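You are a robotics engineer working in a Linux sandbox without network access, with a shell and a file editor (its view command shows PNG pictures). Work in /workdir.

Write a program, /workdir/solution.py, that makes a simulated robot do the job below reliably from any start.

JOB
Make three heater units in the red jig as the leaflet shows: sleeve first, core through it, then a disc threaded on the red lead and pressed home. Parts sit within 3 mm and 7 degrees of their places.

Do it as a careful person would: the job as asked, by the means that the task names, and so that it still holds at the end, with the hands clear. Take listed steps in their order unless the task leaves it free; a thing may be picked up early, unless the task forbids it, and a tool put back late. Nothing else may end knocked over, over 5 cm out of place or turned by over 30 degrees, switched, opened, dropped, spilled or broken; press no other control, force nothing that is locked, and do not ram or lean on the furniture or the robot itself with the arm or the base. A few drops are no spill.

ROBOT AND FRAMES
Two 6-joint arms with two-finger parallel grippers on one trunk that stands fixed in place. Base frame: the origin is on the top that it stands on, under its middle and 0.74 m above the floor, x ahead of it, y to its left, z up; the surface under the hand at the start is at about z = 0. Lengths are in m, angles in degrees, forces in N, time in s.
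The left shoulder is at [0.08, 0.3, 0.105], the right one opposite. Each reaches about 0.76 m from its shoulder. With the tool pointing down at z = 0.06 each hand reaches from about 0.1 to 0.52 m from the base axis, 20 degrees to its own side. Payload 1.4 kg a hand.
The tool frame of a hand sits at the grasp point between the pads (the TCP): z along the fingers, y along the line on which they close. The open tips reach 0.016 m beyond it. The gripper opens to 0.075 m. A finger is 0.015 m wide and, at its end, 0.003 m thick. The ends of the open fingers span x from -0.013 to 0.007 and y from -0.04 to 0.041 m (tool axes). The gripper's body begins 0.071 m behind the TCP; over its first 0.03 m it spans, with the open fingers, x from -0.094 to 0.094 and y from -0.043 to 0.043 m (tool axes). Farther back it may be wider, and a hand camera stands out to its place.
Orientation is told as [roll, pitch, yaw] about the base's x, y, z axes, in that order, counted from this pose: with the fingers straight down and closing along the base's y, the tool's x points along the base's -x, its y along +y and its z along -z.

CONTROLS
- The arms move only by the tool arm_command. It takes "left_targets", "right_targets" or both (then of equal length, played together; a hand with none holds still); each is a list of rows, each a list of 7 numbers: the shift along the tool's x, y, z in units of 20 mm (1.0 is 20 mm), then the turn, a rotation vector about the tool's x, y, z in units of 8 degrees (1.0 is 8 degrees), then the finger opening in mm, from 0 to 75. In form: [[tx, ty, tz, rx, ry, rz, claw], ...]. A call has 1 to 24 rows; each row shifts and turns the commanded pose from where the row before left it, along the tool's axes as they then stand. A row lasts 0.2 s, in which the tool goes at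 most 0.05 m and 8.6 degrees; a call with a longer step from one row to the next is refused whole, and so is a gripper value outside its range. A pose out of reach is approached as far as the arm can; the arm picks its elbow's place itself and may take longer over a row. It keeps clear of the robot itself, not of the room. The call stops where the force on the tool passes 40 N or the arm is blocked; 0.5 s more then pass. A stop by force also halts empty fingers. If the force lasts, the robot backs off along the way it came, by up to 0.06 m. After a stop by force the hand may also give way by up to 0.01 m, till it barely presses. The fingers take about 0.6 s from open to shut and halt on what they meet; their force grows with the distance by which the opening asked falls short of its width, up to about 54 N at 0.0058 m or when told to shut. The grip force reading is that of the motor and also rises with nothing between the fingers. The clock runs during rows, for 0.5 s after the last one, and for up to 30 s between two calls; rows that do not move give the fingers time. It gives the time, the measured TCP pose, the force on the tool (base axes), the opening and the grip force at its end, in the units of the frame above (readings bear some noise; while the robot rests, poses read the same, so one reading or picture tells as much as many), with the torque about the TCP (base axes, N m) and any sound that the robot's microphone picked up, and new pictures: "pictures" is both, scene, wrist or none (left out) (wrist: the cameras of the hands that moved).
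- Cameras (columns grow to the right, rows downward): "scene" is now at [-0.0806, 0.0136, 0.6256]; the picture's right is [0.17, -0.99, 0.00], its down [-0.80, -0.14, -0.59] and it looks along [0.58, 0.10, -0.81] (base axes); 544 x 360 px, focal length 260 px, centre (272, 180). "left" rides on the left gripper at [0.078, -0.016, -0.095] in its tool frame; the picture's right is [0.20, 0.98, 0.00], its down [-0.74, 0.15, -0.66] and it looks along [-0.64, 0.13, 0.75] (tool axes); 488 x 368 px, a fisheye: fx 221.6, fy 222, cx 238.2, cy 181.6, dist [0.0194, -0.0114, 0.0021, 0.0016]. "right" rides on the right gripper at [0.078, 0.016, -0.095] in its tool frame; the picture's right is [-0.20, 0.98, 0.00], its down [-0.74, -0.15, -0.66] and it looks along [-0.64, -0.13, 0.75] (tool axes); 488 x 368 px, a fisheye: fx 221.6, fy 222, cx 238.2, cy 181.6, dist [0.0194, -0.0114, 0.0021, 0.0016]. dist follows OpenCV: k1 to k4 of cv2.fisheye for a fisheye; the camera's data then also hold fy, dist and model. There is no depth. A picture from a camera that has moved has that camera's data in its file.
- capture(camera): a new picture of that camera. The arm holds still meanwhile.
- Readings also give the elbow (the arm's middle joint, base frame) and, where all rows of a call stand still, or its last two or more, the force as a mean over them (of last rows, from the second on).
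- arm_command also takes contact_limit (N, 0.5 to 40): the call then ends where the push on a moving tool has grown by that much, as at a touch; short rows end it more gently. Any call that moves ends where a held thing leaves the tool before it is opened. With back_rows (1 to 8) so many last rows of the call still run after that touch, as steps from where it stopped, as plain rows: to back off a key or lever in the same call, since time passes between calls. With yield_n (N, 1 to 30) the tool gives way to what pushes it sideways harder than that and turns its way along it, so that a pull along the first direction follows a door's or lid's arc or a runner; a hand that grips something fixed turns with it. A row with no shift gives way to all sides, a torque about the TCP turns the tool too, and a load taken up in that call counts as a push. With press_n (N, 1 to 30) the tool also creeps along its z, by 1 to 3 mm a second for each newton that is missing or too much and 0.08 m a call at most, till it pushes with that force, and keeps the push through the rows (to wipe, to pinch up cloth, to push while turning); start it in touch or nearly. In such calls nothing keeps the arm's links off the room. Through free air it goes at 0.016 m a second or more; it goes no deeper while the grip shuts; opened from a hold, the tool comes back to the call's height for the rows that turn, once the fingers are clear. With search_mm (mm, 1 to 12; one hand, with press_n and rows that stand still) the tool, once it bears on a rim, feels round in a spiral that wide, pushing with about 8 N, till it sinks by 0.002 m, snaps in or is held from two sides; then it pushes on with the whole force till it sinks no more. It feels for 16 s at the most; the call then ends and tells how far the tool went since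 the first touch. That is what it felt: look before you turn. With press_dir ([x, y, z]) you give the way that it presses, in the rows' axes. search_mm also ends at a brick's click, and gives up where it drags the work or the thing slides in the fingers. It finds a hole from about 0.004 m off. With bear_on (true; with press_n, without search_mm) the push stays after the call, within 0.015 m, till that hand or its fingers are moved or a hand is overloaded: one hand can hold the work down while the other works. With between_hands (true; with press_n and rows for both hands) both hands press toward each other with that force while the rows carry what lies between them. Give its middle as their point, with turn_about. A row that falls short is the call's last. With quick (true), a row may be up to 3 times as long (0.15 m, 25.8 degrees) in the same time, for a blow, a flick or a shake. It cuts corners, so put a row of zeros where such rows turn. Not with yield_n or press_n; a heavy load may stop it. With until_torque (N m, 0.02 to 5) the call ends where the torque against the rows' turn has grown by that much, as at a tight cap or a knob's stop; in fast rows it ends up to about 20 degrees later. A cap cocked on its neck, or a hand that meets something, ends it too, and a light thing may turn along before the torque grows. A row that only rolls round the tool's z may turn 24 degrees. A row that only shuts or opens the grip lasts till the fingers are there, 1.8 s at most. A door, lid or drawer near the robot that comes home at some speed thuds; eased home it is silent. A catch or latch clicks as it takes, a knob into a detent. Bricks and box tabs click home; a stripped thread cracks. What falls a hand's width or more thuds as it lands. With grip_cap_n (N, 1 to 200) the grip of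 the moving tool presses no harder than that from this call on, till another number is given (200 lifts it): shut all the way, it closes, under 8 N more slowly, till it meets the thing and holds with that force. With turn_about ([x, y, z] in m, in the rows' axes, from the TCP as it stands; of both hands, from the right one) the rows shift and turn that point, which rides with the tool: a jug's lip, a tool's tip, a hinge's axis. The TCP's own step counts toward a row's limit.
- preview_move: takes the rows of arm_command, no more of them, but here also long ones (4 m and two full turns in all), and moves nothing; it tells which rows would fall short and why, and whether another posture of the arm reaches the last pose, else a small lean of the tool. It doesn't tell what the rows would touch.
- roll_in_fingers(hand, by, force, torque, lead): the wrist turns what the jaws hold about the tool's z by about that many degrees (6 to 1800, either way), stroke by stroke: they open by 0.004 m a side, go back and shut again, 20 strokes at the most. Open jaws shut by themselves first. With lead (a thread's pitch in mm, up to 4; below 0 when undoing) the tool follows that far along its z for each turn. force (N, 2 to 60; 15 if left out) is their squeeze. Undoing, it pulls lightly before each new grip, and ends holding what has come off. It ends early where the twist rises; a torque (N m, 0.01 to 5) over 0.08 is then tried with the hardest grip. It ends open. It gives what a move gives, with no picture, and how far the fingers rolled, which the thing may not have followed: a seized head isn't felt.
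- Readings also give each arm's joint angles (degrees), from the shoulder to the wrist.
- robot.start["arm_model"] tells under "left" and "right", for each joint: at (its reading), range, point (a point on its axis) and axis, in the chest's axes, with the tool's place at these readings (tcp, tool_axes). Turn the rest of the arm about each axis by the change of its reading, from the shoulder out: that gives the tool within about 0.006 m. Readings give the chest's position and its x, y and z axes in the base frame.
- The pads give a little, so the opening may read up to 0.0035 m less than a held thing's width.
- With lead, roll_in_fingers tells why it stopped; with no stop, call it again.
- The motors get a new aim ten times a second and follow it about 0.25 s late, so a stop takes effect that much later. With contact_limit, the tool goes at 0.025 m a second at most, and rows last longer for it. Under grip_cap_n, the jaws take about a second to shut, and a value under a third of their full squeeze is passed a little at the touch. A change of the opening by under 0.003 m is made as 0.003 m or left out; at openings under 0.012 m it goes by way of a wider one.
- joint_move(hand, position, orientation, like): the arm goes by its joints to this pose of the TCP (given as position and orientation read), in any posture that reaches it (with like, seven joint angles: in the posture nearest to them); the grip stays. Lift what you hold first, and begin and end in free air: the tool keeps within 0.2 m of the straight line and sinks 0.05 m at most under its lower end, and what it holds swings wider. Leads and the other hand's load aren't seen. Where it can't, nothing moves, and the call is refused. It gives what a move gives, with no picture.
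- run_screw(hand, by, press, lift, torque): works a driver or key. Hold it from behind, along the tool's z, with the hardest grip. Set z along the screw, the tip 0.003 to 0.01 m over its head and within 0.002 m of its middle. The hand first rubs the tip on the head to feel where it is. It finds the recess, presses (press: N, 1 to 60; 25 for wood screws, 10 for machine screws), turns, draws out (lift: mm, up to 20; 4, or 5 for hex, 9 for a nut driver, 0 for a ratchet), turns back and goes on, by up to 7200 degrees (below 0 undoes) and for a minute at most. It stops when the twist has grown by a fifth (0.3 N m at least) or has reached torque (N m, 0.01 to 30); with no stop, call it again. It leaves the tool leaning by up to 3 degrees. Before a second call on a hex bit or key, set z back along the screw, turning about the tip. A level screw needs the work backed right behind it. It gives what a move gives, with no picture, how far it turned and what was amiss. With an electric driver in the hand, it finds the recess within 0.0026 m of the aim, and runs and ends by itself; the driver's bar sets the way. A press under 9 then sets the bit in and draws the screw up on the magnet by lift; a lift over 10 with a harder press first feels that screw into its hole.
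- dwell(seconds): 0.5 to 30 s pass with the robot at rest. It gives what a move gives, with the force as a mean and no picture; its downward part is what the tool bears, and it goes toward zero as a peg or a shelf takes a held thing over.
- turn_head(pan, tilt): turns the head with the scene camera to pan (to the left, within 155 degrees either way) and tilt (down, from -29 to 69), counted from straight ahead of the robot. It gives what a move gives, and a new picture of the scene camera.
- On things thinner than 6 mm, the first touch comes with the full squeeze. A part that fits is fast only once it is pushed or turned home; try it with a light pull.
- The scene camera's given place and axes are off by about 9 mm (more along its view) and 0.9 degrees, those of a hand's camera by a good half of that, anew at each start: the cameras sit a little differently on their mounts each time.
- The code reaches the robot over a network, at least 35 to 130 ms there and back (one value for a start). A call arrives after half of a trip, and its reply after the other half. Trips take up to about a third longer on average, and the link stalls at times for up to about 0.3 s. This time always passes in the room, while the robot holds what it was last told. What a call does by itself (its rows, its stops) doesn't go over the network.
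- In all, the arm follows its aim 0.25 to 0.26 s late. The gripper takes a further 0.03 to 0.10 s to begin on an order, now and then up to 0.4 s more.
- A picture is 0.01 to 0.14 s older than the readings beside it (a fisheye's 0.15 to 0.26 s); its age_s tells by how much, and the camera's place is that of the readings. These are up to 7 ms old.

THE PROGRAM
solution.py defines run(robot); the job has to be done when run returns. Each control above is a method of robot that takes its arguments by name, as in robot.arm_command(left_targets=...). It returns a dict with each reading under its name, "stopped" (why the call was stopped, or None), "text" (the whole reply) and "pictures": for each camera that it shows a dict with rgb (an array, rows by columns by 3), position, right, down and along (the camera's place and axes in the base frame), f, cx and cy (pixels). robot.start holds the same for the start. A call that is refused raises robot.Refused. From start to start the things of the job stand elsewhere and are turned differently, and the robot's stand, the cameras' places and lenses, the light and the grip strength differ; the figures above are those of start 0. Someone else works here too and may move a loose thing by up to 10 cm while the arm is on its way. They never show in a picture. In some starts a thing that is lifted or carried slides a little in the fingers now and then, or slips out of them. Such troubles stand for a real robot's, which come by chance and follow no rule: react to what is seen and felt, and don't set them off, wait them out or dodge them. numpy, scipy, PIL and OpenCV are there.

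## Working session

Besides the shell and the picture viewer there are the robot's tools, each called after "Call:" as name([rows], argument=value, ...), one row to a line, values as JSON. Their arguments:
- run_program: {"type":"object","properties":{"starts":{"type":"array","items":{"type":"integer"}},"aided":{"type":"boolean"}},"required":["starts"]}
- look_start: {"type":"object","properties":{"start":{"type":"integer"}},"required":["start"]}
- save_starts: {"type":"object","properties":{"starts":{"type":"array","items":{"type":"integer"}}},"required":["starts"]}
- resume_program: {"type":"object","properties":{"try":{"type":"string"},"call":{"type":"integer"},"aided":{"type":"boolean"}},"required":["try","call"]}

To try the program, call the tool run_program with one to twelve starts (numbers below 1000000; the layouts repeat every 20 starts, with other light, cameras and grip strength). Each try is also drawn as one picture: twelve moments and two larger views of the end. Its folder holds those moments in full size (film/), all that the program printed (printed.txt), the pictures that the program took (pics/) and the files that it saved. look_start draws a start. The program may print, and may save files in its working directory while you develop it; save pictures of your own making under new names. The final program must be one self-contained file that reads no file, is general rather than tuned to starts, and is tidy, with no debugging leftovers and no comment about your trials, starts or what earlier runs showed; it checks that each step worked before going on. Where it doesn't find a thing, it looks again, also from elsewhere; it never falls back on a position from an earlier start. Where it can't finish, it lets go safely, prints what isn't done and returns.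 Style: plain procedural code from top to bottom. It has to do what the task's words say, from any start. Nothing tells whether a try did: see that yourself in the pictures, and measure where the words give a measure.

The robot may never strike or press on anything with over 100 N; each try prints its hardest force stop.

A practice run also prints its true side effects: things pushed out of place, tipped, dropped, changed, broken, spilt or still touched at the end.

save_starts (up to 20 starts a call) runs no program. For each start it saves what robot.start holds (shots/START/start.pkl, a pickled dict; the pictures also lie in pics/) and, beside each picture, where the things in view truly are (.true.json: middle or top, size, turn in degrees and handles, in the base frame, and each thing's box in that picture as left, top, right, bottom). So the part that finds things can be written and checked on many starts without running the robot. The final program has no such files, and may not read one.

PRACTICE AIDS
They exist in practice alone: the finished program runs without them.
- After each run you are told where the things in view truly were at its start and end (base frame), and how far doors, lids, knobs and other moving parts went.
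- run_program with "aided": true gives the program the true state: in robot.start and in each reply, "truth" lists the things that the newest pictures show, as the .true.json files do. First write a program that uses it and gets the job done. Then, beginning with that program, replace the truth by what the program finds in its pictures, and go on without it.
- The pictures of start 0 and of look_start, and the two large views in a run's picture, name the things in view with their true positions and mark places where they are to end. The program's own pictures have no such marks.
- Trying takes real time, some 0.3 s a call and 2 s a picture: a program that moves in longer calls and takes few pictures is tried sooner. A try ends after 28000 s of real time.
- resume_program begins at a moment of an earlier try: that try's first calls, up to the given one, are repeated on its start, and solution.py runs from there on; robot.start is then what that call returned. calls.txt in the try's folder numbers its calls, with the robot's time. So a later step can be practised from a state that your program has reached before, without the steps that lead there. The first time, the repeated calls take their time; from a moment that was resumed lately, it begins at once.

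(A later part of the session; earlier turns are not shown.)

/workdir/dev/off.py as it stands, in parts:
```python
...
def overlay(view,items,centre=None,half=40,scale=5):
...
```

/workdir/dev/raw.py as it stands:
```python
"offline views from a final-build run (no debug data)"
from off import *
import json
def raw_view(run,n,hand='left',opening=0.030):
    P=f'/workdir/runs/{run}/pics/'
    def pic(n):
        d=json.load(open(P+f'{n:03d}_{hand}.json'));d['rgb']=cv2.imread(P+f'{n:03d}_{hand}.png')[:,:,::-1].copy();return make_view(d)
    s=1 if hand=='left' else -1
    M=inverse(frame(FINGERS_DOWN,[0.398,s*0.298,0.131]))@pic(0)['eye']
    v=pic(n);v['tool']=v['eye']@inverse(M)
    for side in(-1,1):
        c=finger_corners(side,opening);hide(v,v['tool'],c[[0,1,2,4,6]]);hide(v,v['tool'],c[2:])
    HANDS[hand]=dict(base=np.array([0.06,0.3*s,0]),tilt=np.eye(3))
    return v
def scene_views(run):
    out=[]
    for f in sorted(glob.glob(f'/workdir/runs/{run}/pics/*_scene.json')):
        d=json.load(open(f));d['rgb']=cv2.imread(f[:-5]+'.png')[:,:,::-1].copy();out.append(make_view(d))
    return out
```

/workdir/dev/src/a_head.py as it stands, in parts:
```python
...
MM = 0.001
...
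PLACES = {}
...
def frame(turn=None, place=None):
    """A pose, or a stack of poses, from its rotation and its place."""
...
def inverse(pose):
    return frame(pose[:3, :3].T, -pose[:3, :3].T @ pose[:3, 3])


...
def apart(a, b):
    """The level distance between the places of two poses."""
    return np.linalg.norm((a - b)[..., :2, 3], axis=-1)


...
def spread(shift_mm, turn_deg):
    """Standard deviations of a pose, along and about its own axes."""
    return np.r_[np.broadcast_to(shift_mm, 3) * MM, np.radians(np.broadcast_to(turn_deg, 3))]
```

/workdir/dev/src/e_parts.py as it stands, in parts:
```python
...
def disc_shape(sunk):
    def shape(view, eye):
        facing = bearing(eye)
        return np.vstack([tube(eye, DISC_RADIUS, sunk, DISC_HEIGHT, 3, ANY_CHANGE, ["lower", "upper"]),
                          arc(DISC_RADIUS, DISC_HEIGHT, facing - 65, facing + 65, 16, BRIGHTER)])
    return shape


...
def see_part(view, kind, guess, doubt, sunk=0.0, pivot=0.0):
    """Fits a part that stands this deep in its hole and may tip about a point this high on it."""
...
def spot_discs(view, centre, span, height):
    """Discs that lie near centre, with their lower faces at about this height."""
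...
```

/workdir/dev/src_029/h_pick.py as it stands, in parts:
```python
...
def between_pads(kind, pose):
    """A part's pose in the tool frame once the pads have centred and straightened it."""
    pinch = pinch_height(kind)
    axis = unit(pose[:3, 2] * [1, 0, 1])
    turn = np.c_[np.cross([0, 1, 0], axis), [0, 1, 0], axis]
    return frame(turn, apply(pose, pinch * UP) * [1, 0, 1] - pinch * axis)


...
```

View /workdir/runs/050_start751009/film.png

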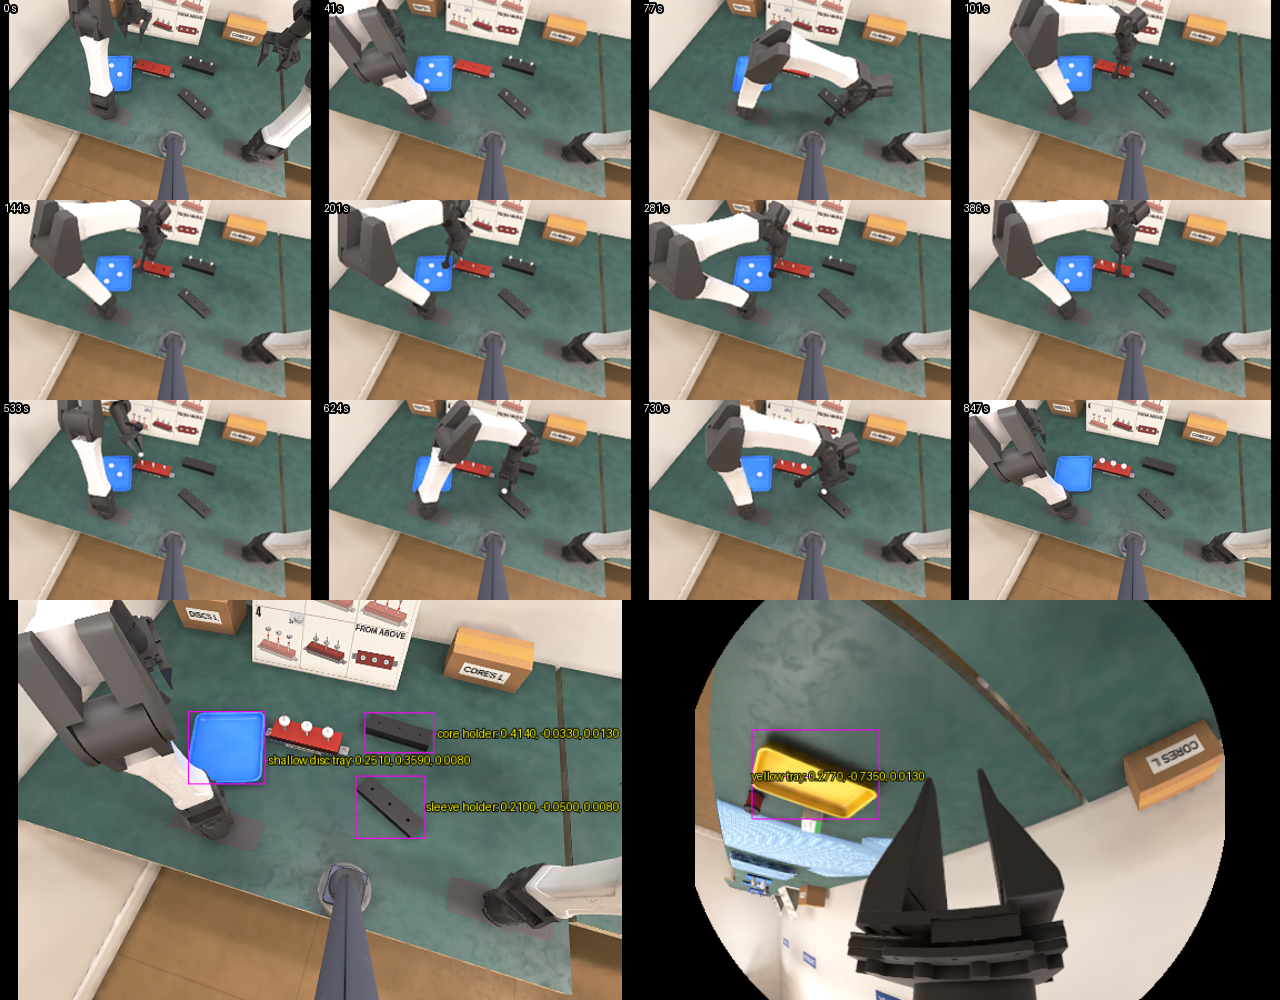

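```bash
cd /workdir/dev; python - <<'E'
import cv2,numpy as np
P='/workdir/runs/050_start751009/pics/'
ims=[]
for n in (495,501,506,508,512,530,534,563,697,699,757,826):
    im=cv2.imread(P+f'{n:03d}_left.png')
    c=im[120:260,170:330]
    c=cv2.resize(c,None,fx=2,fy=2,interpolation=cv2.INTER_CUBIC)
    cv2.putText(c,str(n),(4,18),0,0.6,(0,255,255),2)
    ims.append(c)
cv2.imwrite('/workdir/v/d751009.png',np.vstack([np.hstack(ims[i:i+4]) for i in (0,4,8)]))
E
cat src/h_pick.py
```

```text
# ---------------------------------------------------------------- taking a part

def at_source(kind, grip, part, height=0.0):
    if is_lying(part):
        return lying_grip_pose(kind, shifted(part, height * UP), *grip["pick"])
    return grip_pose(kind, part[:3, 3] + height * UP, *grip["pick"])


def at_seat(kind, grip, height=0.0):
    return grip_pose(kind, socket("jig", grip["hole"], KINDS[kind]["seat"] + height)[:3, 3], *grip["set"])


def can_reach(hand, pose):
    use(hand)
    goal = as_command(hand, pose)
    return "every row is in reach" in preview(hand, route(hand, HANDS[hand]["aim"], goal)[:-1] + [goal])


def choose_grip(kind, holes):
    """The best way of bringing a part in stock to one of these holes that the arm can really do."""
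    lying = [part for part in STOCK[kind] if is_lying(part)]
    for _ in range(25):
        grip = (plan_lying(kind, holes, lying[0]) if lying else None) or plan_grip(kind, holes)
        if grip is None:
            return None
        stands = [at_source(kind, grip, grip["source"])] + ([at_seat(kind, grip)] if "hole" in grip else [])
        refused = [(grip["hand"], pose) for pose in stands if not can_reach(grip["hand"], pose)]
        if not refused:
            return grip
        TROUBLES.extend(refused)
    return None


def reach_into_holder(kind, grip):
    """Brings the open fingers round a part in its holder. Returns the part's pose, or None if it is gone."""
    hand, name = grip["hand"], kind + " holder"
    index = holder_hole(kind, grip["source"])
    view = look(hand)
    part = in_holder(view, kind, index) if sight_block(hand, view, name) else None
    if part is None:
        return None
    inside = inverse(PLACES[name]) @ part
    move(hand, within_reach(hand, at_source(kind, grip, part, KINDS[kind]["hover"])))
    for height in (0.012, 0.0, 0.0, 0.0):
        if not settle(hand, at_source(kind, grip, part, height), within=0.8 * MM):
            return None
        if not sight_block(hand, look(hand), name, close=True):
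            return None
        part = PLACES[name] @ inside
        miss = np.linalg.norm((at_source(kind, grip, part) - tool_pose(hand))[:3, 3])
        if miss < 1.3 * MM:
            break
    return part if miss < 3 * MM else None


def reach_round(kind, grip):
    """Brings the open fingers round a loose part. A light touch on what it rests on tells its height."""
    hand, part = grip["hand"], grip["source"]
    block = block_under(foot_of(kind, part))
    if block not in (None, "tray"):
        inside = inverse(PLACES[block]) @ part
        if sight_block(hand, look(hand), block):
            part = PLACES[block] @ inside
            settle(hand, at_source(kind, grip, part, KINDS[kind]["hover"]), within=3 * MM)
    for doubt, height in (((15, 15, 2.5), 0.018), ((2, 2, 1), 0.012)):
        part = refind(look(hand), kind, part, doubt)
        if part is None:
            return None
        settle(hand, at_source(kind, grip, part, height), within=MM)
    if not lower(hand, 0.03 + (0.0 if is_lying(part) else KINDS[kind]["grip"]), 2 * MM):
        return None
    view = look(hand)
    part = along_ray(view, part, foot_of(kind, part), apply(view["tool"], TIP_CORNERS)[:, 2].min())
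    for doubt in ((3, 3, 0.05), (1.5, 1.5, 0.05)):
        part = refind(view, kind, part, doubt)
        if part is None:
            return None
        settle(hand, at_source(kind, grip, part), within=0.6 * MM)
        view = look(hand)
    return part


def along_ray(view, pose, place, height):
    """The pose, slid along the camera's line of sight through place, until that is at this height."""
    ray = place - view["eye"][:3, 3]
    return shifted(pose, ray * (height - place[2]) / ray[2])


def holding(hand, kind):
    width = KINDS[kind]["width"]
    return max(width - 4.5 * MM, 2.5 * MM) < LINK["reply"][hand + "_opening"] < width + 2 * MM


def pinch_height(kind):
    return KINDS[kind]["grip"] + 4 * MM


def between_pads(kind, pose):
    """A part's pose in the tool frame once the pads have centred and straightened it."""
    pinch = pinch_height(kind)
    axis = unit(pose[:3, 2] * [1, 0, 1])
    turn = np.c_[np.cross([0, 1, 0], axis), [0, 1, 0], axis]
    return frame(turn, apply(pose, pinch * UP) * [1, 0, 1] - pinch * axis)


def pick(kind, grip):
    """Takes the part and lifts it. Returns its pose in the tool frame, or None."""
    hand, facts = grip["hand"], KINDS[kind]
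    LINK["last seen"] = foot_of(kind, grip["source"])
    index = np.argmin([np.linalg.norm(foot_of(kind, pose) - LINK["last seen"]) for pose in STOCK[kind]])
    if not travel(hand, at_source(kind, grip, grip["source"], facts["hover"]), opening=facts["opening"]):
        return None
    part = (reach_into_holder if holder_of(kind, grip["source"]) else reach_round)(kind, grip)
    if part is None:
        return None
    held = between_pads(kind, inverse(tool_pose(hand)) @ part)
    set_fingers(hand, 0.0)
    if holding(hand, kind):
        rise(hand, facts["lift"])
    if not holding(hand, kind):
        set_fingers(hand, facts["opening"])
        return None
    del STOCK[kind][index]
    grip["source"] = part
    return held
```

View /workdir/v/d751009.png

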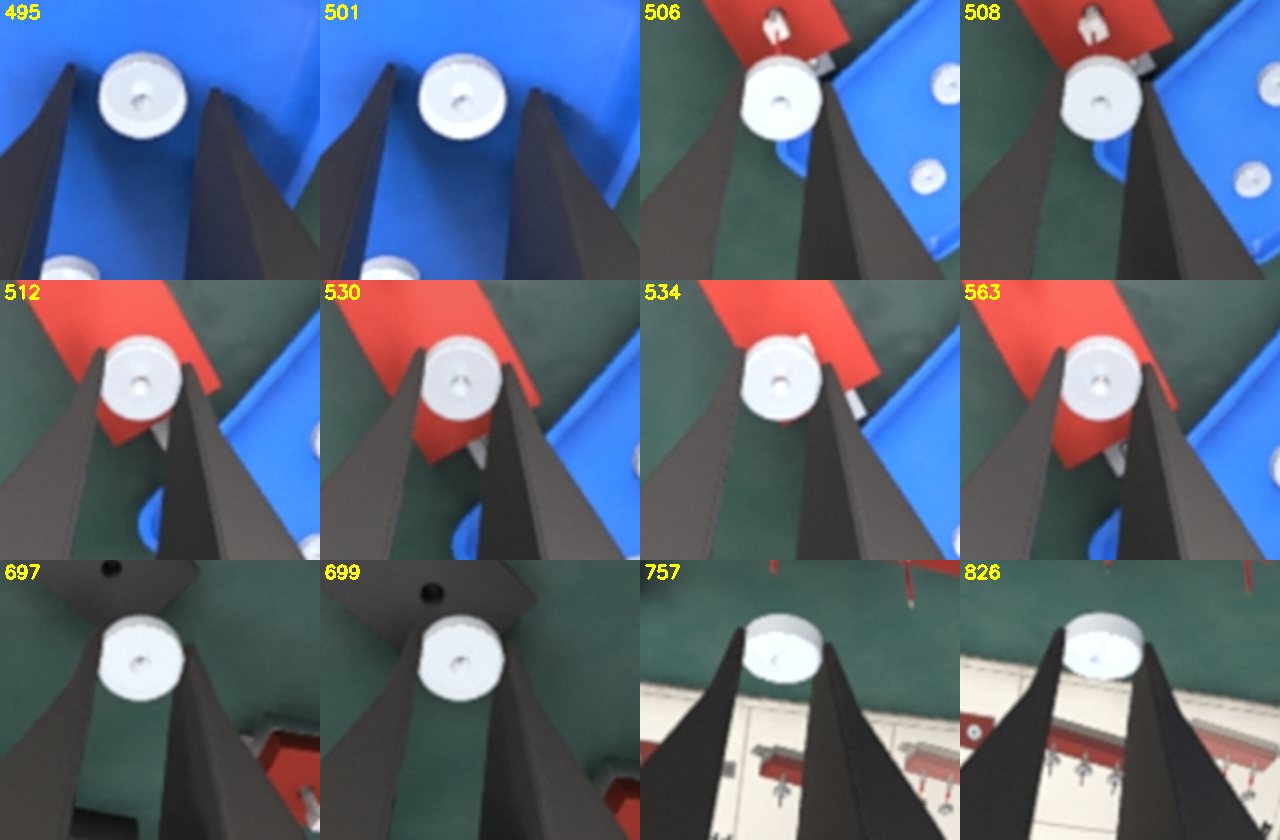

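```bash
cd /workdir/dev; cat off.py; cat src/e_parts.py
```

```text
import glob,pickle,time
from lg import *
for f in sorted(glob.glob('/workdir/dev/src/*.py')): exec(compile(open(f).read(),f,'exec'))
np.set_printoptions(precision=2,suppress=True,linewidth=200)
def overlay(view,items,centre=None,half=40,scale=5):
    im=np.ascontiguousarray(view['rgb'][:,:,::-1]).copy()
    if centre is None: x0,y0=0,0
    else:
        x0=int(np.clip(centre[0]-half,0,im.shape[1]-2*half));y0=int(np.clip(centre[1]-half,0,im.shape[0]-2*half));im=im[y0:y0+2*half,x0:x0+2*half]
    im=cv2.resize(im,None,fx=scale,fy=scale,interpolation=cv2.INTER_CUBIC)
    for shape,pose,col in items:
        o=shape(view,apply(inverse(pose),view['eye'][:3,3]));px,n,seen=outline_pixels(view,pose,o)
        for p,s in zip(px,seen):
            q=(p-[x0,y0]+0.5)*scale-0.5
            if np.abs(q).max()<5000: cv2.circle(im,tuple(np.round(q*16).astype(int).tolist()),16 if scale>1.6 else 8,col if s else (255,0,255),-1,cv2.LINE_AA,4)
    return im
def relook(reply,hand):
    global take_picture
    LINK['reply']=reply
    take_picture=lambda c: make_view(reply['pictures'][c])
    return look(hand)
class Run:
    def __init__(s,n):
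        s.d=sorted(glob.glob(f'/workdir/runs/{n}')+glob.glob(f'/workdir/runs/{n}_*'))[0];s.D=pickle.load(open(s.d+'/dbg.pkl','rb'))
        f=sorted(glob.glob(s.d+'/pics/*.png'),key=lambda f:(int(f.split('/')[-1].split('_')[0]),f));s.files=[x for x in f if not x.split('/')[-1].startswith('000_')]
    def view(s,n):
        p=s.D['pics'][n];v=make_view(dict(p,rgb=cv2.imread(s.files[s.D['caps'][n]])[:,:,::-1].copy()));v['eye']=p['eye'];v.pop('maps',0)
        for side in(-1,1):
            c=finger_corners(side,p['opening']);hide(v,v['tool'],c[[0,1,2,4,6]]);hide(v,v['tool'],c[2:])
        PLACES.update(p['places']);h=p['hand'];HANDS.setdefault(h,dict(base=np.array([0.06,0.3 if h=='left' else -0.3,0]),tilt=np.eye(3)))
        return v
def rep_(t,P,r): print(t,P[:3,3]*1e3,'yaw %.1f'%bearing(P[:3,0]),'tilt',np.degrees(P[:2,2]),'sh %.2f seen %.2f sw %.2f sc %.0f'%(r['share'],r['seen'],r['swell'],r['score']))

# ---------------------------------------------------------------- the parts' outlines
# A part's frame lies at its lower end, with z along its axis.

def tube(eye, radius, low, high, count, mix, ends):
    """Silhouette of an upright cylinder seen from above, with its lower and upper ends or without."""
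    facing = bearing(eye)
    parts = [flanks(eye, radius, low + 0.5 * MM, high - 0.5 * MM, count, mix)]
    count = int(5 + 1500 * radius)
    if "lower" in ends:
        parts.append(arc(radius, low, facing - 65, facing + 65, count, mix))
    if "upper" in ends:
        parts.append(arc(radius, high, facing + 105, facing + 255, count, mix))
    return np.vstack(parts)


def sleeve_shape(sunk):
    def shape(view, eye):
        facing = bearing(eye)
        if view.get("over") == "jig":
            return np.vstack([tube(eye, SLEEVE_RADIUS, sunk, SLEEVE_LENGTH, 10, -REDDER, []),
                              arc(2.5 * MM, SLEEVE_LENGTH - 0.3 * MM, facing + 135, facing + 225, 9, -REDDER)])
        return np.vstack([tube(eye, SLEEVE_RADIUS, sunk, SLEEVE_LENGTH, 8, PALER, ["upper"]),
                          arc(SLEEVE_RADIUS, SLEEVE_LENGTH, facing - 60, facing + 60, 7, PALER)])
    return shape


def collar_outline(eye):
    corners = CORNERS * COLLAR_WIDTH / 2
    low, high = PIN_LENGTH * UP, (PIN_LENGTH + COLLAR_HEIGHT) * UP
    ahead = np.roll(corners, -1, axis=0)
    facing = (unit(eye - low - corners) * unit(corners + ahead)).sum(axis=1)
    parts = []
    for k, (a, b) in enumerate(zip(corners, ahead)):
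        inset = 0.1 * (b - a)
        if not 0 < facing[k] < 0.25:
            parts.append(line(a + inset + high, b - inset + high, 6, PALER))
        if facing[k] > 0:
            parts.append(line(a + inset + low, b - inset + low, 6, ANY_CHANGE))
        if (facing[k] > 0) != (facing[k - 3] > 0):
            parts.append(line(*((b + low, b + high) if facing[k] > 0 else (b + high, b + low)), 5, ANY_CHANGE))
    return np.vstack(parts)


def core_shape(sunk):
    def shape(view, eye):
        parts = [collar_outline(eye),
                 tube(eye, LEAD_RADIUS, PIN_LENGTH + COLLAR_HEIGHT + 6 * MM, LEAD_END, 12, REDDER, []),
                 arc(0.3 * MM, LEAD_END, bearing(eye) + 150, bearing(eye) + 210, 4, REDDER)]
        if sunk < PIN_LENGTH - 10 * MM:
            parts.append(tube(eye, PIN_RADIUS, max(sunk, 4 * MM), PIN_LENGTH - 5 * MM, 10, ANY_CHANGE, []))
        return np.vstack(parts)
    return shape


def disc_shape(sunk):
    def shape(view, eye):
        facing = bearing(eye)
        return np.vstack([tube(eye, DISC_RADIUS, sunk, DISC_HEIGHT, 3, ANY_CHANGE, ["lower", "upper"]),
                          arc(DISC_RADIUS, DISC_HEIGHT, facing - 65, facing + 65, 16, BRIGHTER)])
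    return shape


def end_shape(kind):
    """The lower end of a sleeve or core against the red jig. Blur makes it look a little short."""
    sizes = {"sleeve": (3.0, 1.5, 14.0, 2.5, 0.3), "core": (1.65, 4.0, 22.0, 0.5, 1.4)}
    radius, low, high, blunt, short = MM * np.array(sizes[kind])

    def shape(view, eye):
        return np.vstack([flanks(eye, radius, low, high, 8, -REDDER),
                          arc(blunt, short, bearing(eye) - 45, bearing(eye) + 45, 8, -REDDER)])
    return shape


def see_lean(view, kind, part, likely):
    """The angle by which a held part leans about its lower end, from the edges that show between the fingers."""
    eye = apply(inverse(part), view["eye"][:3, 3])
    if kind == "sleeve":
        outline = arc(SLEEVE_RADIUS, SLEEVE_LENGTH, bearing(eye) + 140, bearing(eye) + 220, 8, -PALER)
    else:
        near, across = np.array([np.sign(eye[0]) * COLLAR_WIDTH / 2, 0, 0]), np.array([0, 3 * MM, 0])
        edges = PIN_LENGTH * UP + near, (PIN_LENGTH + COLLAR_HEIGHT) * UP - near
        outline = np.vstack([line(edge - across, edge + across, 7, ANY_CHANGE) for edge in edges])
    angles = np.r_[0.0, np.arange(-30, 30.1, 0.5)]
    unmasked = dict(view, clear=np.ones_like(view["clear"]), slopes={})
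    scores = rough_scores(unmasked, part @ frame(about_y(angles)), outline, 0.8, 4.0)
    return angles[np.argmax(scores - 0.02 * (angles - likely) ** 2)]


def without_red_on_red(view, pose, outline):
    """The outline of a part at pose, less the stretch of a red lead that has the red jig behind it."""
    eye = view["eye"][:3, 3]
    rays = apply(pose, outline[:, :3]) - eye
    behind = eye + rays * (PLACES["jig"][2, 3] - eye[2]) / rays[:, 2:]
    return outline[(outline[:, 6:] != REDDER).any(axis=1) | (outside("jig", behind) > 0)]


def see_part(view, kind, guess, doubt, sunk=0.0, pivot=0.0):
    """Fits a part that stands this deep in its hole and may tip about a point this high on it."""
    shape = {"sleeve": sleeve_shape, "core": core_shape, "disc": disc_shape}[kind](sunk)

    def raised(view, eye):
        return without_red_on_red(view, guess, shape(view, eye + pivot * UP)) - np.r_[pivot * UP, np.zeros(6)]

    blurs = (4, 2, 1.5, 1) if doubt[:3].max() > 2 * MM else (2, 1.5, 1)
    pose, report = fit([view], raised, guess @ frame(None, pivot * UP), doubt, blurs=blurs)
    return pose @ frame(None, -pivot * UP), report


def spot_discs(view, centre, span, height):
    """Discs that lie near centre, with their lower faces at about this height."""
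    white, places = plan_view(view, colour_maps(view)["white"], height + DISC_HEIGHT, centre, span, 2 * MM)
    radius = np.hypot(*np.mgrid[-12:13, -12:13]) * 2 * MM
    inner, ring = radius < DISC_RADIUS - 2 * MM, (radius > DISC_RADIUS + 5 * MM) & (radius < 0.024)
    scores = cv2.filter2D(white, -1, inner / inner.sum() - ring / ring.sum())
    discs = []
    for place in places[(scores == ndimage.maximum_filter(scores, 13)) & (scores > 0.4)]:
        if any(np.linalg.norm((place - disc[:3, 3])[:2]) < 0.018 for disc in discs):
            continue
        pose, report = see_part(view, "disc", frame(None, place - DISC_HEIGHT * UP), spread((4, 4, 2.5), 1))
        if report["share"] > 0.65 and report["seen"] > 0.6:
            discs.append(pose)
    return discs


# ---------------------------------------------------------------- parts that have fallen

# Spots along a loose part that differ from their surroundings: the spot's distance in mm from the part's
# middle, how far lengthwise and to both sides the surroundings lie, and whether it is paler (0) or redder (1).
MARKS = {
    "sleeve": [(at, 0, 5.5, 0) for at in range(-13, 14, 5)] + [(-13, -6, 1.5, 0), (13, 6, 1.5, 0)] * 2,
    "core": ([(at, 0, 4.5, 0) for at in range(-43, -10, 8)] + [(at, 0, 3, 1) for at in range(12, 31, 6)]
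             + [(-2.5, 0, 7.5, 0), (2.5, 0, 7.5, 0), (-2.5, -5, 3.5, 0), (2.5, 5, 3.5, 0)]),
}


def outside(name, points):
    """How far these points lie beyond the block's edge, seen from above."""
    return (np.abs(apply(inverse(PLACES[name]), points))[..., :2] - np.array(BLOCKS[name][:2]) / 2).max(-1)


def floor_on(name):
    return FLOOR if name == "tray" else BLOCKS[name][3]


def ground(points):
    """The height of what a loose part at these points would rest on."""
    return np.max([(outside(name, points) < 0) * floor_on(name) for name in BLOCKS], axis=0)


def is_lying(pose):
    return abs(pose[2, 2]) < 0.5


def loose_pose(kind, feet, yaw=None):
    """Poses of a part that rests with its middle over these points: lying toward the bearing yaw, or standing."""
    if yaw is None:
        return frame(about_z(0 * feet[..., 0]), feet)
    turn = about_z(yaw + 0 * feet[..., 0]) @ about_y(90.0)
    return frame(turn, feet + KINDS[kind]["width"] / 2 * UP - KINDS[kind]["middle"] * turn[..., 2])


def middle_of(kind, pose):
    return pose[..., :3, 3] + KINDS[kind]["middle"] * pose[..., :3, 2]


def foot_of(kind, pose):
    """The point under the middle of a loose part, on what it rests on."""
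    return middle_of(kind, pose) - KINDS[kind]["width"] / 2 * UP if is_lying(pose) else pose[:3, 3]


def loose_scores(view, kind, poses):
    """How much the picture looks like a loose sleeve or core at each of these poses (up to 1)."""
    if "tints" not in view:
        soft = cv2.GaussianBlur(view["image"], (0, 0), 0.7)
        pale = soft.min(-1) * (1 - colour_maps(view)["tray"])
        view["tints"] = np.dstack([pale, soft[..., 0] - soft[..., 1], view["clear"]]).astype(np.float32)
    at, lengthwise, sideways, redder = np.array(MARKS[kind]).T[..., None]
    poses = (inverse(view["eye"]) @ poses)[:, None]
    middles, axes = middle_of(kind, poses), poses[..., :3, 2]
    side = unit(np.cross(axes, middles))
    spots, beyond = middles + MM * at * axes, MM * lengthwise * unit(np.cross(middles, side))
    own, left, right = (sample(view["tints"], to_pixels(view, points)) for points in (
        spots, spots + beyond + MM * sideways * side, spots + beyond - MM * sideways * side))
    contrast = (own - np.maximum(left, right)) * own[..., 2:]
    contrast = np.where(redder[:, 0], contrast[..., 1], contrast[..., 0]) - 0.2 * np.abs(left - right)[..., 1]
    return (contrast / (np.abs(contrast) + 10)).mean(axis=1)


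def points_round(centre, span):
    cell = np.clip(span / 30, 0.5 * MM, 1.5 * MM)
    return centre + np.mgrid[-span:span:cell, -span:span:cell, 0:1].reshape(3, -1).T


def spot_loose(view, kind, feet, yaws):
    """The sleeves or cores that rest on any of these points at any of these yaws, best first, each with a score."""
    pale = view["rgb"].min(-1)
    odd = (pale.astype(np.float32) - cv2.medianBlur(pale, 41)) * view["clear"]
    pixels = pixels_of(view, np.eye(4), middle_of(kind, loose_pose(kind, feet, yaws[0])))
    feet = feet[ndimage.map_coordinates(odd, pixels.T[::-1], order=1) > 6][:30000]
    scores = np.array([loose_scores(view, kind, loose_pose(kind, feet, yaw)) for yaw in yaws if len(feet)])
    found = []
    while scores.size and scores.max() > 0.4:
        turn, at = np.unravel_index(scores.argmax(), scores.shape)
        found.append((loose_pose(kind, feet[at], yaws[turn]), scores.max()))
        scores[:, np.linalg.norm((feet - feet[at])[:, :2], axis=1) < 0.02] = 0
    return found


def refind(view, kind, part, doubt):
    """A loose part's pose in a new picture, or None. doubt tells in mm how far off the old pose may be."""
    foot, span = foot_of(kind, part), 2 * doubt[0] * MM
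    if kind != "disc":
        yaws = bearing(part[:3, 2]) + np.arange(-15, 15.1, 1.5) if is_lying(part) else [None]
        return next((pose for pose, _ in spot_loose(view, kind, points_round(foot, span + 3 * MM), yaws)), None)
    if span > 0.01:
        discs = [disc for disc in spot_discs(view, foot, 2 * span, foot[2]) if apart(disc, part) < span]
        return min(discs, key=lambda disc: apart(disc, part), default=None)
    pose, report = see_part(view, kind, frame(None, foot), spread(doubt, 0.6))
    return pose if report["share"] > 0.5 else None
```

```bash
cd /workdir/dev; cat src/f_plan.py; sed -n '/^def fit/,/^def [a-eg-z]/p' src/c_vision.py
```

```text
# ---------------------------------------------------------------- choosing a grip

# The hand in the tool frame: as points of fingers, body and camera, and as balls (place and radius).
HAND_POINTS = MM * np.vstack([
    [[x, side * y, z] for side in (-1, 1) for x, y, z in (
        (6, 19, 10), (6, 24, -10), (-28, 19, -10), (6, 33, -32), (-45, 22, -30), (6, 43, -55), (-55, 36, -55))],
    list(itertools.product((-50, -25, 0, 25, 50), (-50, -25, 0, 25, 50), (-71,))),
    list(itertools.product((64, 94), (-30, 0, 30), (-78, -112))),
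    list(itertools.product((-98,), (-30, 0, 30), (-55,)))])
HAND_BALLS = MM * np.array([[-30, 0, -172, 64], [-28, 0, -35, 60], [12, 0, -126, 25]])

# A lying part is taken with the fingers leaning back; a quarter turn then brings it upright at this lean.
# The hand has room for that only if the part lies on top of a block.
SLANT = 48.0


def grip_pose(kind, place, yaw, lean):
    """The tool's pose that holds an upright part whose lower end is at place."""
    corners = TIP_CORNERS @ hand_axes(0.0, lean).T
    pinch = np.array([corners[0, 0] + 5 * MM * (1 - lean / 45), 0.0, corners[:, 2].min() - KINDS[kind]["grip"]])
    return frame(hand_axes(yaw, lean), place - about_z(yaw) @ pinch)


def lying_grip_pose(kind, part, yaw, lean):
    """The tool's pose that holds a lying part, with the fingertips just clear of what it lies on."""
    corners = TIP_CORNERS @ hand_axes(0.0, lean).T
    fingertip = np.array([corners[:, 0].mean(), 0.0, corners[:, 2].min() + KINDS[kind]["width"] / 2 - 0.8 * MM])
    pinch = part[..., :3, 3] + KINDS[kind]["lying grip"] * part[..., :3, 2]
    return frame(hand_axes(yaw, lean), pinch - about_z(yaw) @ fingertip)


def socket(name, index, height=0.0):
    """The pose of a hole of the jig or of a holder, this high above the block's top."""
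    pitch = JIG_PITCH if name == "jig" else HOLDER_PITCH
    return PLACES[name] @ frame(None, [(index - 1) * pitch, 0.0, height])


def gap_to_robot(hand, poses):
    """How far the hand stays from its own arm and base, from the other arm and from the scene camera's pole."""
    balls = np.vstack([HAND_BALLS, np.r_[HANDS[hand]["mount"][:3, 3] - 0.035 * UP, 0.023]])
    centres, base = apply(poses, balls[:, :3]), HANDS[hand]["base"]
    _, shoulder, elbow = arm_shape(hand, poses)
    other = base * [1, -1, 1]
    gaps = []
    for foot, head, radius in ((shoulder * [1, 1, 0], shoulder - 0.03 * UP, 0.053), (shoulder, elbow, 0.045),
                               (base + [0, -0.07, 0.026], base + [0, 0.07, 0.026], 0.047),
                               (other, other + 0.4 * UP, 0.06), (0 * UP, 0.6 * UP, 0.042)):
        offsets, length = centres - foot[..., None, :], (head - foot)[..., None, :]
        share = np.clip((offsets * length).sum(-1) / (length ** 2).sum(-1), 0, 1)
        gaps.append((np.linalg.norm(offsets - share[..., None] * length, axis=-1) - balls[:, 3]).min(-1) - radius)
    return np.min(gaps, axis=0)


def standing_tops():
    """The tops of the parts that stand in the holders and in the jig."""
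    tops = [apply(pose, length * UP) for kind, length in (("sleeve", SLEEVE_LENGTH), ("core", CORE_LENGTH))
            for pose in STOCK[kind] if not is_lying(pose)]
    tops += [socket("jig", k, STANDING[count])[:3, 3] for k, count in enumerate(UNITS) if count]
    return np.reshape(tops, (-1, 3))


def gap_to_parts(poses, place):
    """How far the hand stays from the tops of the standing parts, other than the one at place."""
    tops = standing_tops()
    offsets = apply(poses, HAND_POINTS)[:, :, None] - tops[np.linalg.norm((tops - place)[:, :2], axis=1) > 8 * MM]
    gaps = np.hypot(np.linalg.norm(offsets[..., :2], axis=-1), 1.5 * np.maximum(offsets[..., 2], 0))
    return gaps.min(axis=(1, 2), initial=1.0)


def crowding(kind, poses, place):
    """The cost of coming close to the table, the blocks or the discs other than at place, with the open hand."""
    y = KINDS[kind]["opening"] / 2 / MM + 3
    tips = MM * np.array([[x, side * y, z] for side in (-1, 1) for x, z in ((6, 16), (-8, 13), (-17, 3))])
    points = apply(poses, np.vstack([tips, HAND_POINTS]))
    things = [(np.abs(outside(name, points)) - 6 * MM if name == "tray" else outside(name, points), size[3])
              for name, size in BLOCKS.items()]
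    things += [(np.linalg.norm((points - disc[:3, 3])[..., :2], axis=-1) - DISC_RADIUS, disc[2, 3] + DISC_HEIGHT)
               for disc in STOCK["disc"] if np.linalg.norm((disc[:3, 3] - place)[:2]) > 0.02]
    gap = np.min([np.maximum(beside, 3 * (points[..., 2] - top) + 0.012) for beside, top in things], axis=(0, 2))
    under_table = points[..., 2].min(axis=1) < -4 * MM
    return np.maximum(0, 0.012 - gap) / (1.5 * MM) + np.maximum(0, -gap) / (0.2 * MM) + 100.0 * under_table


def stand_costs(hand, poses, place, lift):
    """How awkward each of these poses is for holding a part at place and for raising it from there."""
    aims = as_command(hand, poses)
    every = np.array([poses, aims, shifted(aims, lift * UP)])
    room = arm_shape(hand, every[1:])[0].min(axis=0)
    robot_gap, part_gap = gap_to_robot(hand, every).min(axis=0), gap_to_parts(poses, place)
    twist = wrapped(bearing(poses[:, :3, 1]) - 90 - bearing(poses[:, :3, 3] - HANDS[hand]["base"]))
    costs = (np.maximum(0, 14 - room) ** 2 / 20 + (twist / 60) ** 2
             + (np.maximum(0, 0.018 - robot_gap) / (6 * MM)) ** 2 + np.maximum(0, 0.032 - part_gap) / (1.5 * MM)
             + 100.0 * ((room < 2) | (robot_gap < -0.012) | (part_gap < 0.016)))
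    for other, pose in TROUBLES:
        turned = np.degrees(Rotation.from_matrix(poses[:, :3, :3] @ pose[:3, :3].T).magnitude())
        costs += (other == hand) * (apart(poses, pose) < 0.025) * np.maximum(0, 8 - turned / 4)
    return costs


def holder_of(kind, part):
    """The name of the holder in which this part stands, or None if it is loose."""
    name = kind + " holder"
    held = name in PLACES and outside(name, part[:3, 3]) < 0 and part[2, 3] < PLACES[name][2, 3] - 8 * MM
    return name if held and not is_lying(part) else None


def holder_hole(kind, part):
    return min(range(3), key=lambda k: apart(socket(kind + " holder", k), part))


def best_stand(hand, kind, pose, lean, block, lift):
    """The best yaw for holding a part that stands at pose, in a hole of this block or loose, and its cost."""
    turns = np.arange(-180.0, 180.0, 10.0)
    yaws = bearing(pose[:3, 0]) + turns
    poses = grip_pose(kind, pose[:3, 3], yaws, lean)
    costs = stand_costs(hand, poses, pose[:3, 3], lift)
    if block:
        costs += 2.0 * np.cos(np.radians(yaws - bearing(PLACES[block][:3, 0]))) ** 2
    else:
        costs += crowding(kind, poses, pose[:3, 3])
    if kind == "core":
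        costs += np.minimum((wrapped(turns, 90) / 15) ** 2, 3 if block == "jig" else np.inf)
    return yaws[np.argmin(costs)], costs.min()


def seat_stands(hand, kind, holes, lean):
    facts = KINDS[kind]
    return [best_stand(hand, kind, socket("jig", hole, facts["seat"]), lean, "jig", facts["depth"] + 0.02)
            for hole in holes]


def plan_grip(kind, holes):
    """Shares the upright parts in stock out among the holes. Returns the grip for the most awkward pair, or None."""
    sources, best = [source for source in STOCK[kind] if not is_lying(source)], {}
    for hand, lean in itertools.product(HANDS, range(-30, 46, 5)):
        picks = [best_stand(hand, kind, source, lean, holder_of(kind, source), KINDS[kind]["lift"])
                 for source in sources]
        sets = seat_stands(hand, kind, holes, lean)
        for i, j in itertools.product(range(len(picks)), range(len(sets))):
            cost = picks[i][1] + sets[j][1] + ((lean - 18) / 12) ** 2 + 0.5 * (not HANDS[hand]["busy"])
            if (i, j) not in best or cost < best[i, j]["cost"]:
                best[i, j] = {"cost": cost, "hand": hand, "source": sources[i], "pick": (picks[i][0], lean),
                              "hole": holes[j], "set": (sets[j][0], lean)}
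    costs = np.reshape([grip["cost"] for grip in best.values()], (-1, len(holes)))
    grips = [best[pair] for pair in zip(*linear_sum_assignment(costs)) if best[pair]["cost"] < 100]
    return max(grips, key=lambda grip: grip["cost"], default=None)


def low_costs(hand, kind, poses):
    """How awkward these poses down at the table are. The wrist has to stay where the blocks show there is room."""
    corners = np.vstack([apply(PLACES[name], CORNERS * size[:3] / 2) for name, size in BLOCKS.items()])
    wrists = apply(poses, HAND_BALLS[:, :3])[:, 0]
    beyond = (wrists[:, :2] > corners[:, :2].max(axis=0)).any(axis=1) | (wrists[:, 1] < corners[:, 1].min() - 0.1)
    at_other_arm = np.linalg.norm((wrists - HANDS[hand]["base"] * [1, -1, 1])[:, :2], axis=1) < 0.23
    return stand_costs(hand, poses, 0 * UP, 0.04) + crowding(kind, poses, 0 * UP) + 100.0 * (beyond | at_other_arm)


def plan_raising(kind, holes, parts, extra=0.0):
    """The best grip for swinging a part upright that lies in one of these ways, each with an extra cost."""
    grips, yaws = [], bearing(parts[:, :3, 2])
    for hand in HANDS:
        costs = low_costs(hand, kind, lying_grip_pose(kind, parts, yaws, SLANT - 90)) + extra
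        k = np.argmin(costs)
        grips += [{"cost": costs[k] + cost, "hand": hand, "source": parts[k], "pick": (yaws[k], SLANT - 90),
                   "hole": hole, "set": (yaw, SLANT), "way": k}
                  for hole, (yaw, cost) in zip(holes, seat_stands(hand, kind, holes, SLANT))]
    return min(grips, key=lambda grip: grip["cost"])


def plan_lying(kind, holes, part):
    """The grip that swings a lying part upright, or else one that only shifts it to a better place, or None."""
    turns = np.array([0.0, 180.0] if kind == "sleeve" else [0.0])
    ways = loose_pose(kind, np.tile(foot_of(kind, part), (len(turns), 1)), bearing(part[:3, 2]) + turns)
    raising, grips = plan_raising(kind, holes, ways), []
    turns = np.arange(-180.0, 180.0, 10.0)
    yaws = bearing(part[:3, 2]) + turns
    for hand, lean in itertools.product(HANDS, range(-10, 36, 5)):
        costs = low_costs(hand, kind, lying_grip_pose(kind, part, yaws, lean)) + (wrapped(turns, 180) / 15) ** 2
        grips.append({"cost": costs.min() + (lean / 12) ** 2 + 20, "hand": hand, "source": part,
                      "pick": (yaws[np.argmin(costs)], lean)})
    return min((grip for grip in [raising] + grips if grip["cost"] < 100), key=lambda g: g["cost"], default=None)
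def fit(views, shape, guess, doubt, faint=4.0, blurs=()):
    """Finds the pose of a shape near guess. With blurs, it first tries many poses within the doubt."""
    starts = [guess]
    if blurs:
        random = np.random.default_rng(0)
        outlines = [shape(view, apply(inverse(guess), view["eye"][:3, 3])) for view in views]
        best, width = np.zeros((1, 6)), 1.1 * doubt
        for blur in blurs:
            steps = np.vstack([best, best[random.integers(len(best), size=1500)]
                               + width * random.standard_normal((1500, 6))])
            poses = guess @ nudge(steps)
            scores = sum(rough_scores(v, poses, o, blur, faint) for v, o in zip(views, outlines))
            best = steps[np.argsort(0.2 * ((steps / doubt) ** 2).sum(axis=1) - scores)[:20]]
            width = 0.45 * width
        starts += list(guess @ nudge(best[[0, 1, 3, 7]]))
    return max((refine(views, shape, start, guess, doubt, faint) for start in starts), key=lambda f: f[1]["score"])
```

```bash
cd /workdir/dev; cat > t_disc.py <<'E'
from raw import *
run='050_start751009'
PLACES['jig']=frame(None,[0.32,0.18,0.03])
v=raw_view(run,501,opening=0.040)
d=spot_discs(v,np.array([0.2,0.38,0.003]),0.03,0.003)
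print(len(d),[x[:3,3]*1e3 for x in d])
part=min(d,key=lambda p:apart(p,v['tool']))
held=between_pads('disc',inverse(v['tool'])@part)
def tilt(h): return np.degrees(np.arctan2(h[0,2],-h[2,2]))
print('picked',held[:3,3]*1e3,tilt(held))
ims=[]
for n in (506,508,534,567,697):
    w=raw_view(run,n,opening=0.023)
    h=held
    pose,rep=see_part(w,"disc",w["tool"]@h,spread((0.4,0.6,2),(1.5,6,1)),pivot=5*MM)
    g=inverse(w['tool'])@pose
    print(n,g[:3,3]*1e3,'%.1f'%tilt(g),{k:round(float(rep[k]),2) for k in('share','seen','swell','score')})
    ims.append(overlay(w,[(disc_shape(0),w['tool']@h,(0,255,0)),(disc_shape(0),pose,(0,0,255))],centre=(240,170),half=32,scale=4))
cv2.imwrite('/workdir/v/d2.png',np.hstack(ims))
E
python t_disc.py; sed -n '/^def refine/,/^def fit/p' src/c_vision.py; grep -n "DISC_\|\"disc\":" src/a_head.py src/d_things.py
```

```text
1 [array([197.51, 378.62,   8.26])]
picked [-2.15  0.   24.24] 8.388353002251618
506 [-2.77  0.07 23.93] 11.5 {'share': 0.86, 'seen': 0.74, 'swell': 0.03, 'score': 37.7}
508 [-2.73  0.06 23.9 ] 11.3 {'share': 0.87, 'seen': 0.74, 'swell': 0.04, 'score': 38.79}
534 [-2.86  0.21 24.  ] 12.5 {'share': 0.81, 'seen': 0.74, 'swell': 0.04, 'score': 33.86}
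567 [-4.02  0.21 24.22] 31.6 {'share': 0.8, 'seen': 0.66, 'swell': 0.27, 'score': 22.88}
697 [-2.24 -0.02 23.35] 9.8 {'share': 0.86, 'seen': 0.74, 'swell': 0.29, 'score': 39.66}
def refine(views, shape, pose, guess, doubt, faint):
    """Least-squares fit of the outline to the nearest edges. Returns the pose and a report.

    Bright things look a little too large, so the outline may also swell by part of a pixel.
    """
    swell, doubt = BLOOM, np.r_[doubt, 0.2]
    for reach in (4, 3, 2, 2):
        found = []
        for view in views:
            outline = shape(view, apply(inverse(pose), view["eye"][:3, 3]))
            pixels, normals, seen = outline_pixels(view, pose, outline)
            offsets, strength = nearest_edges(view, pixels + swell * normals, normals, outline[:, 6:], reach)
            edges = pixels + (swell + offsets)[:, None] * normals
            found.append((view, outline[:, :3], edges, normals, seen, strength))
        seen, strength = (np.concatenate([f[k] for f in found]) for k in (4, 5))
        usable = seen * np.clip(strength / faint - 0.5, 0, 1)
        for _ in range(3):
            poses = pose @ nudge(np.vstack([np.zeros(6), 1e-6 * np.eye(6)]))
            misses = np.hstack([((pixels_of(f[0], poses, f[1]) - f[2]) * f[3]).sum(-1) for f in found]) + swell
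            slopes = np.vstack([(misses[1:] - misses[0]) / 1e-6, np.ones(len(seen))])
            agree = usable / (1 + (misses[0] / (0.3 * reach)) ** 2)
            weights = agree / 0.5 ** 2
            off = np.r_[step_of(inverse(guess) @ pose), swell - BLOOM]
            certainty = (slopes * weights) @ slopes.T + np.diag(doubt ** -2.0)
            step = -np.linalg.solve(certainty, (slopes * weights) @ misses[0] + off / doubt ** 2)
            pose, swell = pose @ nudge(step[:6]), swell + step[6]
    return pose, {"share": agree.sum() / max(seen.sum(), 1), "seen": seen.mean(), "swell": swell,
                  "score": agree.sum() - 0.5 * (seen - agree).sum() - 0.5 * ((off / doubt) ** 2).sum()}


def fit(views, shape, guess, doubt, faint=4.0, blurs=()):
src/a_head.py:36:DISC_HEIGHT, DISC_RADIUS = 0.0073, 0.01225
src/a_head.py:50:    "disc": {"width": 0.025, "opening": 0.040, "grip": 0.0012, "hover": 0.045, "lift": 0.025,
```

```bash
cd /workdir/dev; cat debug.py | head -90; ls ../runs | sed 's/_.*//' | uniq -c | tail -22 | tr '\n' ' '; df -h /workdir | tail -1
```

```text
# ================================================================ DEBUG
import os, pickle, time, traceback, sys
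np.set_printoptions(precision=2, suppress=True, linewidth=250)
_D = dict(depth=0, calls=0, fits=[], pics={}, out=None, t=0.0, pic=None)
def _f(x):
    if isinstance(x, np.ndarray) and x.shape == (4, 4):
        z = x[:3, 2]
        return '<%.1f %.1f %.1f|y%.1f z%.1f,%.1f>' % (*x[:3, 3] * 1e3, bearing(x[:3, 0]), *np.degrees(np.arcsin(np.clip(z[:2], -1, 1))))
    if isinstance(x, dict):
        if 'rgb' in x: return 'pic%s' % x.get('n')
        return '{' + ' '.join('%s:%s' % (k, _f(v)) for k, v in x.items() if k != 'doubt') + '}'
    if isinstance(x, (list, tuple)): return '[' + ' '.join(map(_f, x[:8])) + ']'
    if isinstance(x, (float, np.floating)): return '%.4g' % x
    if callable(x): return x.__qualname__.split('.')[0]
    return str(x)
def say(*a):
    _D['out'].write('%3d %5.1f %s%s\n' % (_D['calls'], _D['t'], '  ' * _D['depth'], ' '.join(map(_f, a)))); _D['out'].flush()
class _Robot:
    def __init__(s, r): s.r = r; s.start = r.start; s.Refused = r.Refused
    def __getattr__(s, n):
        def call(**k):
            r = getattr(s.r, n)(**k)
            if n != 'preview_move': _D['calls'] += 1; _D['t'] = r.get('time', _D['t'])
            elif 'every row' not in r['text']: say('PREVIEW', r['text'][:140])
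            if n == 'capture': r['pictures'][k['camera']]['n'] = _D['calls']; c = _D.setdefault('caps', {}); c[_D['calls']] = len(c)
            if n not in ('capture', 'preview_move'):
                extra = [l for l in r['text'].split('\n') if not l.startswith(('left_', 'right_', 'left joints allow', 'right joints allow', 'time', 'chest', 'head', 'truth'))]
                extra = ' '.join(extra).strip()
                if extra or r.get('stopped'): say('!!', n, r.get('stopped'), extra[:400])
                if VERBOSE:
                    h = 'left' if 'left_targets' in k else 'right'
                    say('.', h, len(k.get(h + '_targets', [])), 'lag', (np.array(r[h + '_position']) - HANDS[h]['aim'][:3, 3]) * 1e3, r[h + '_force'], r[h + '_opening'], r[h + '_grip_force'])
            if 'truth' in r: _D.setdefault('truth', {})[_D['calls']] = r['truth']
            return r
        return call
def _trace(name):
    f = globals()[name]
    def g(*a, **k):
        say('>', name, *a); _D['depth'] += 1
        try: r = f(*a, **k)
        finally: _D['depth'] -= 1
        if r is not None: say('<', name, r)
        return r
    globals()[name] = g
_fit = fit
def fit(views, shape, guess, doubt, *a, **k):
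    pose, rep = _fit(views, shape, guess, doubt, *a, **k)
    v = views[0]
    o = shape(v, apply(inverse(pose), v['eye'][:3, 3])); px, n, seen = outline_pixels(v, pose, o)
    _D.setdefault('poses', []).append((v.get('n'), _D.get('kind'), guess, pose, rep['share']))
    _D['fits'].append((v.get('n'), _f(shape), px.astype(np.float32), seen, rep['share']))
    st = step_of(inverse(guess) @ pose)
    say('fit', v, _D.pop('kind', None) or shape, 'step', st[:3] * 1e3, np.degrees(st[3:]), 'sh %.2f seen %.2f sw %.2f sc %.0f' % (rep['share'], rep['seen'], rep['swell'], rep['score']))
    return pose, rep
_see = see_part
def see_part(view, kind, *a, **k):
    _D['kind'] = kind
    return _see(view, kind, *a, **k)
_sight = sight_block
def sight_block(hand, view, name, *a, **k):
    r = _sight(hand, view, name, *a, **k)
    _D['pics'][view['n']].update(eye=view['eye'], tool=view['tool'], places=dict(PLACES), over=view.get('over'))
    return r
_look = look
def look(hand):
    v = _look(hand)
    _D['pics'][v['n']] = dict({k: x for k, x in v.items() if k not in ('image', 'slopes', 'rgb', 'clear')}, hand=hand, opening=LINK['reply'][hand + '_opening'], places=dict(PLACES))
    return v
VERBOSE = True
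_held = see_held_disc
def see_held_disc(view, held):
    r = _held(view, held); d = inverse(held) @ r
    say('HOLD disc', 'd', d[:3, 3] * 1e3, np.degrees(step_of(d)[3:]), TRUE('disc', view))
    return r
def TRUE(kind, view=None):
    n = max(_D['pics']); tool = _D['pics'][n]['tool']; ts = [t for t in _D.get('truth', {}).get(n, []) if t['name'].endswith(kind)]
    if not ts: return ''
    t = min(ts, key=lambda t: np.linalg.norm(np.array(t['centre']) - tool[:3, 3]))
    return 'true %s z%d tilt %d' % (np.round(np.array(t['centre'][:2]) * 1e3), round(t['foot_top_z'][0] * 1e3), t['tilt'])
_chk = feel_held
def feel_held(kind, grip, held, mouth):
    r = _chk(kind, grip, held, mouth); d = inverse(held) @ r
    say('HOLD', kind, 'd', d[:3, 3] * 1e3, np.degrees(step_of(d)[3:]), 'mouth', mouth * 1e3, TRUE(kind))
    return r
_ins = insert
def insert(kind, grip, held, mouth, offset):
    r = _ins(kind, grip, held, mouth, offset)
    say('INSERT', kind, 'offset', offset * 1e3, 'above seat %.1f' % ((r - KINDS[kind]['seat']) * 1e3), 'set', grip['set'], 'miss', (apply(tool_pose(grip['hand']), held[:3, 3]) - apply(PLACES['jig'], mouth))[:2] * 1e3, 'F', force_on(grip['hand']), TRUE(kind))
     12 023       2 024       8 025       1 026       1 027      12 028      12 029      12 030      12 031      12 032       1 033       1 034       1 035       1 036      12 037       1 038       3 039      12 040       4 041      12 042      12 049      12 050 /dev/vda        252G  7.0G   75G   9% /
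```

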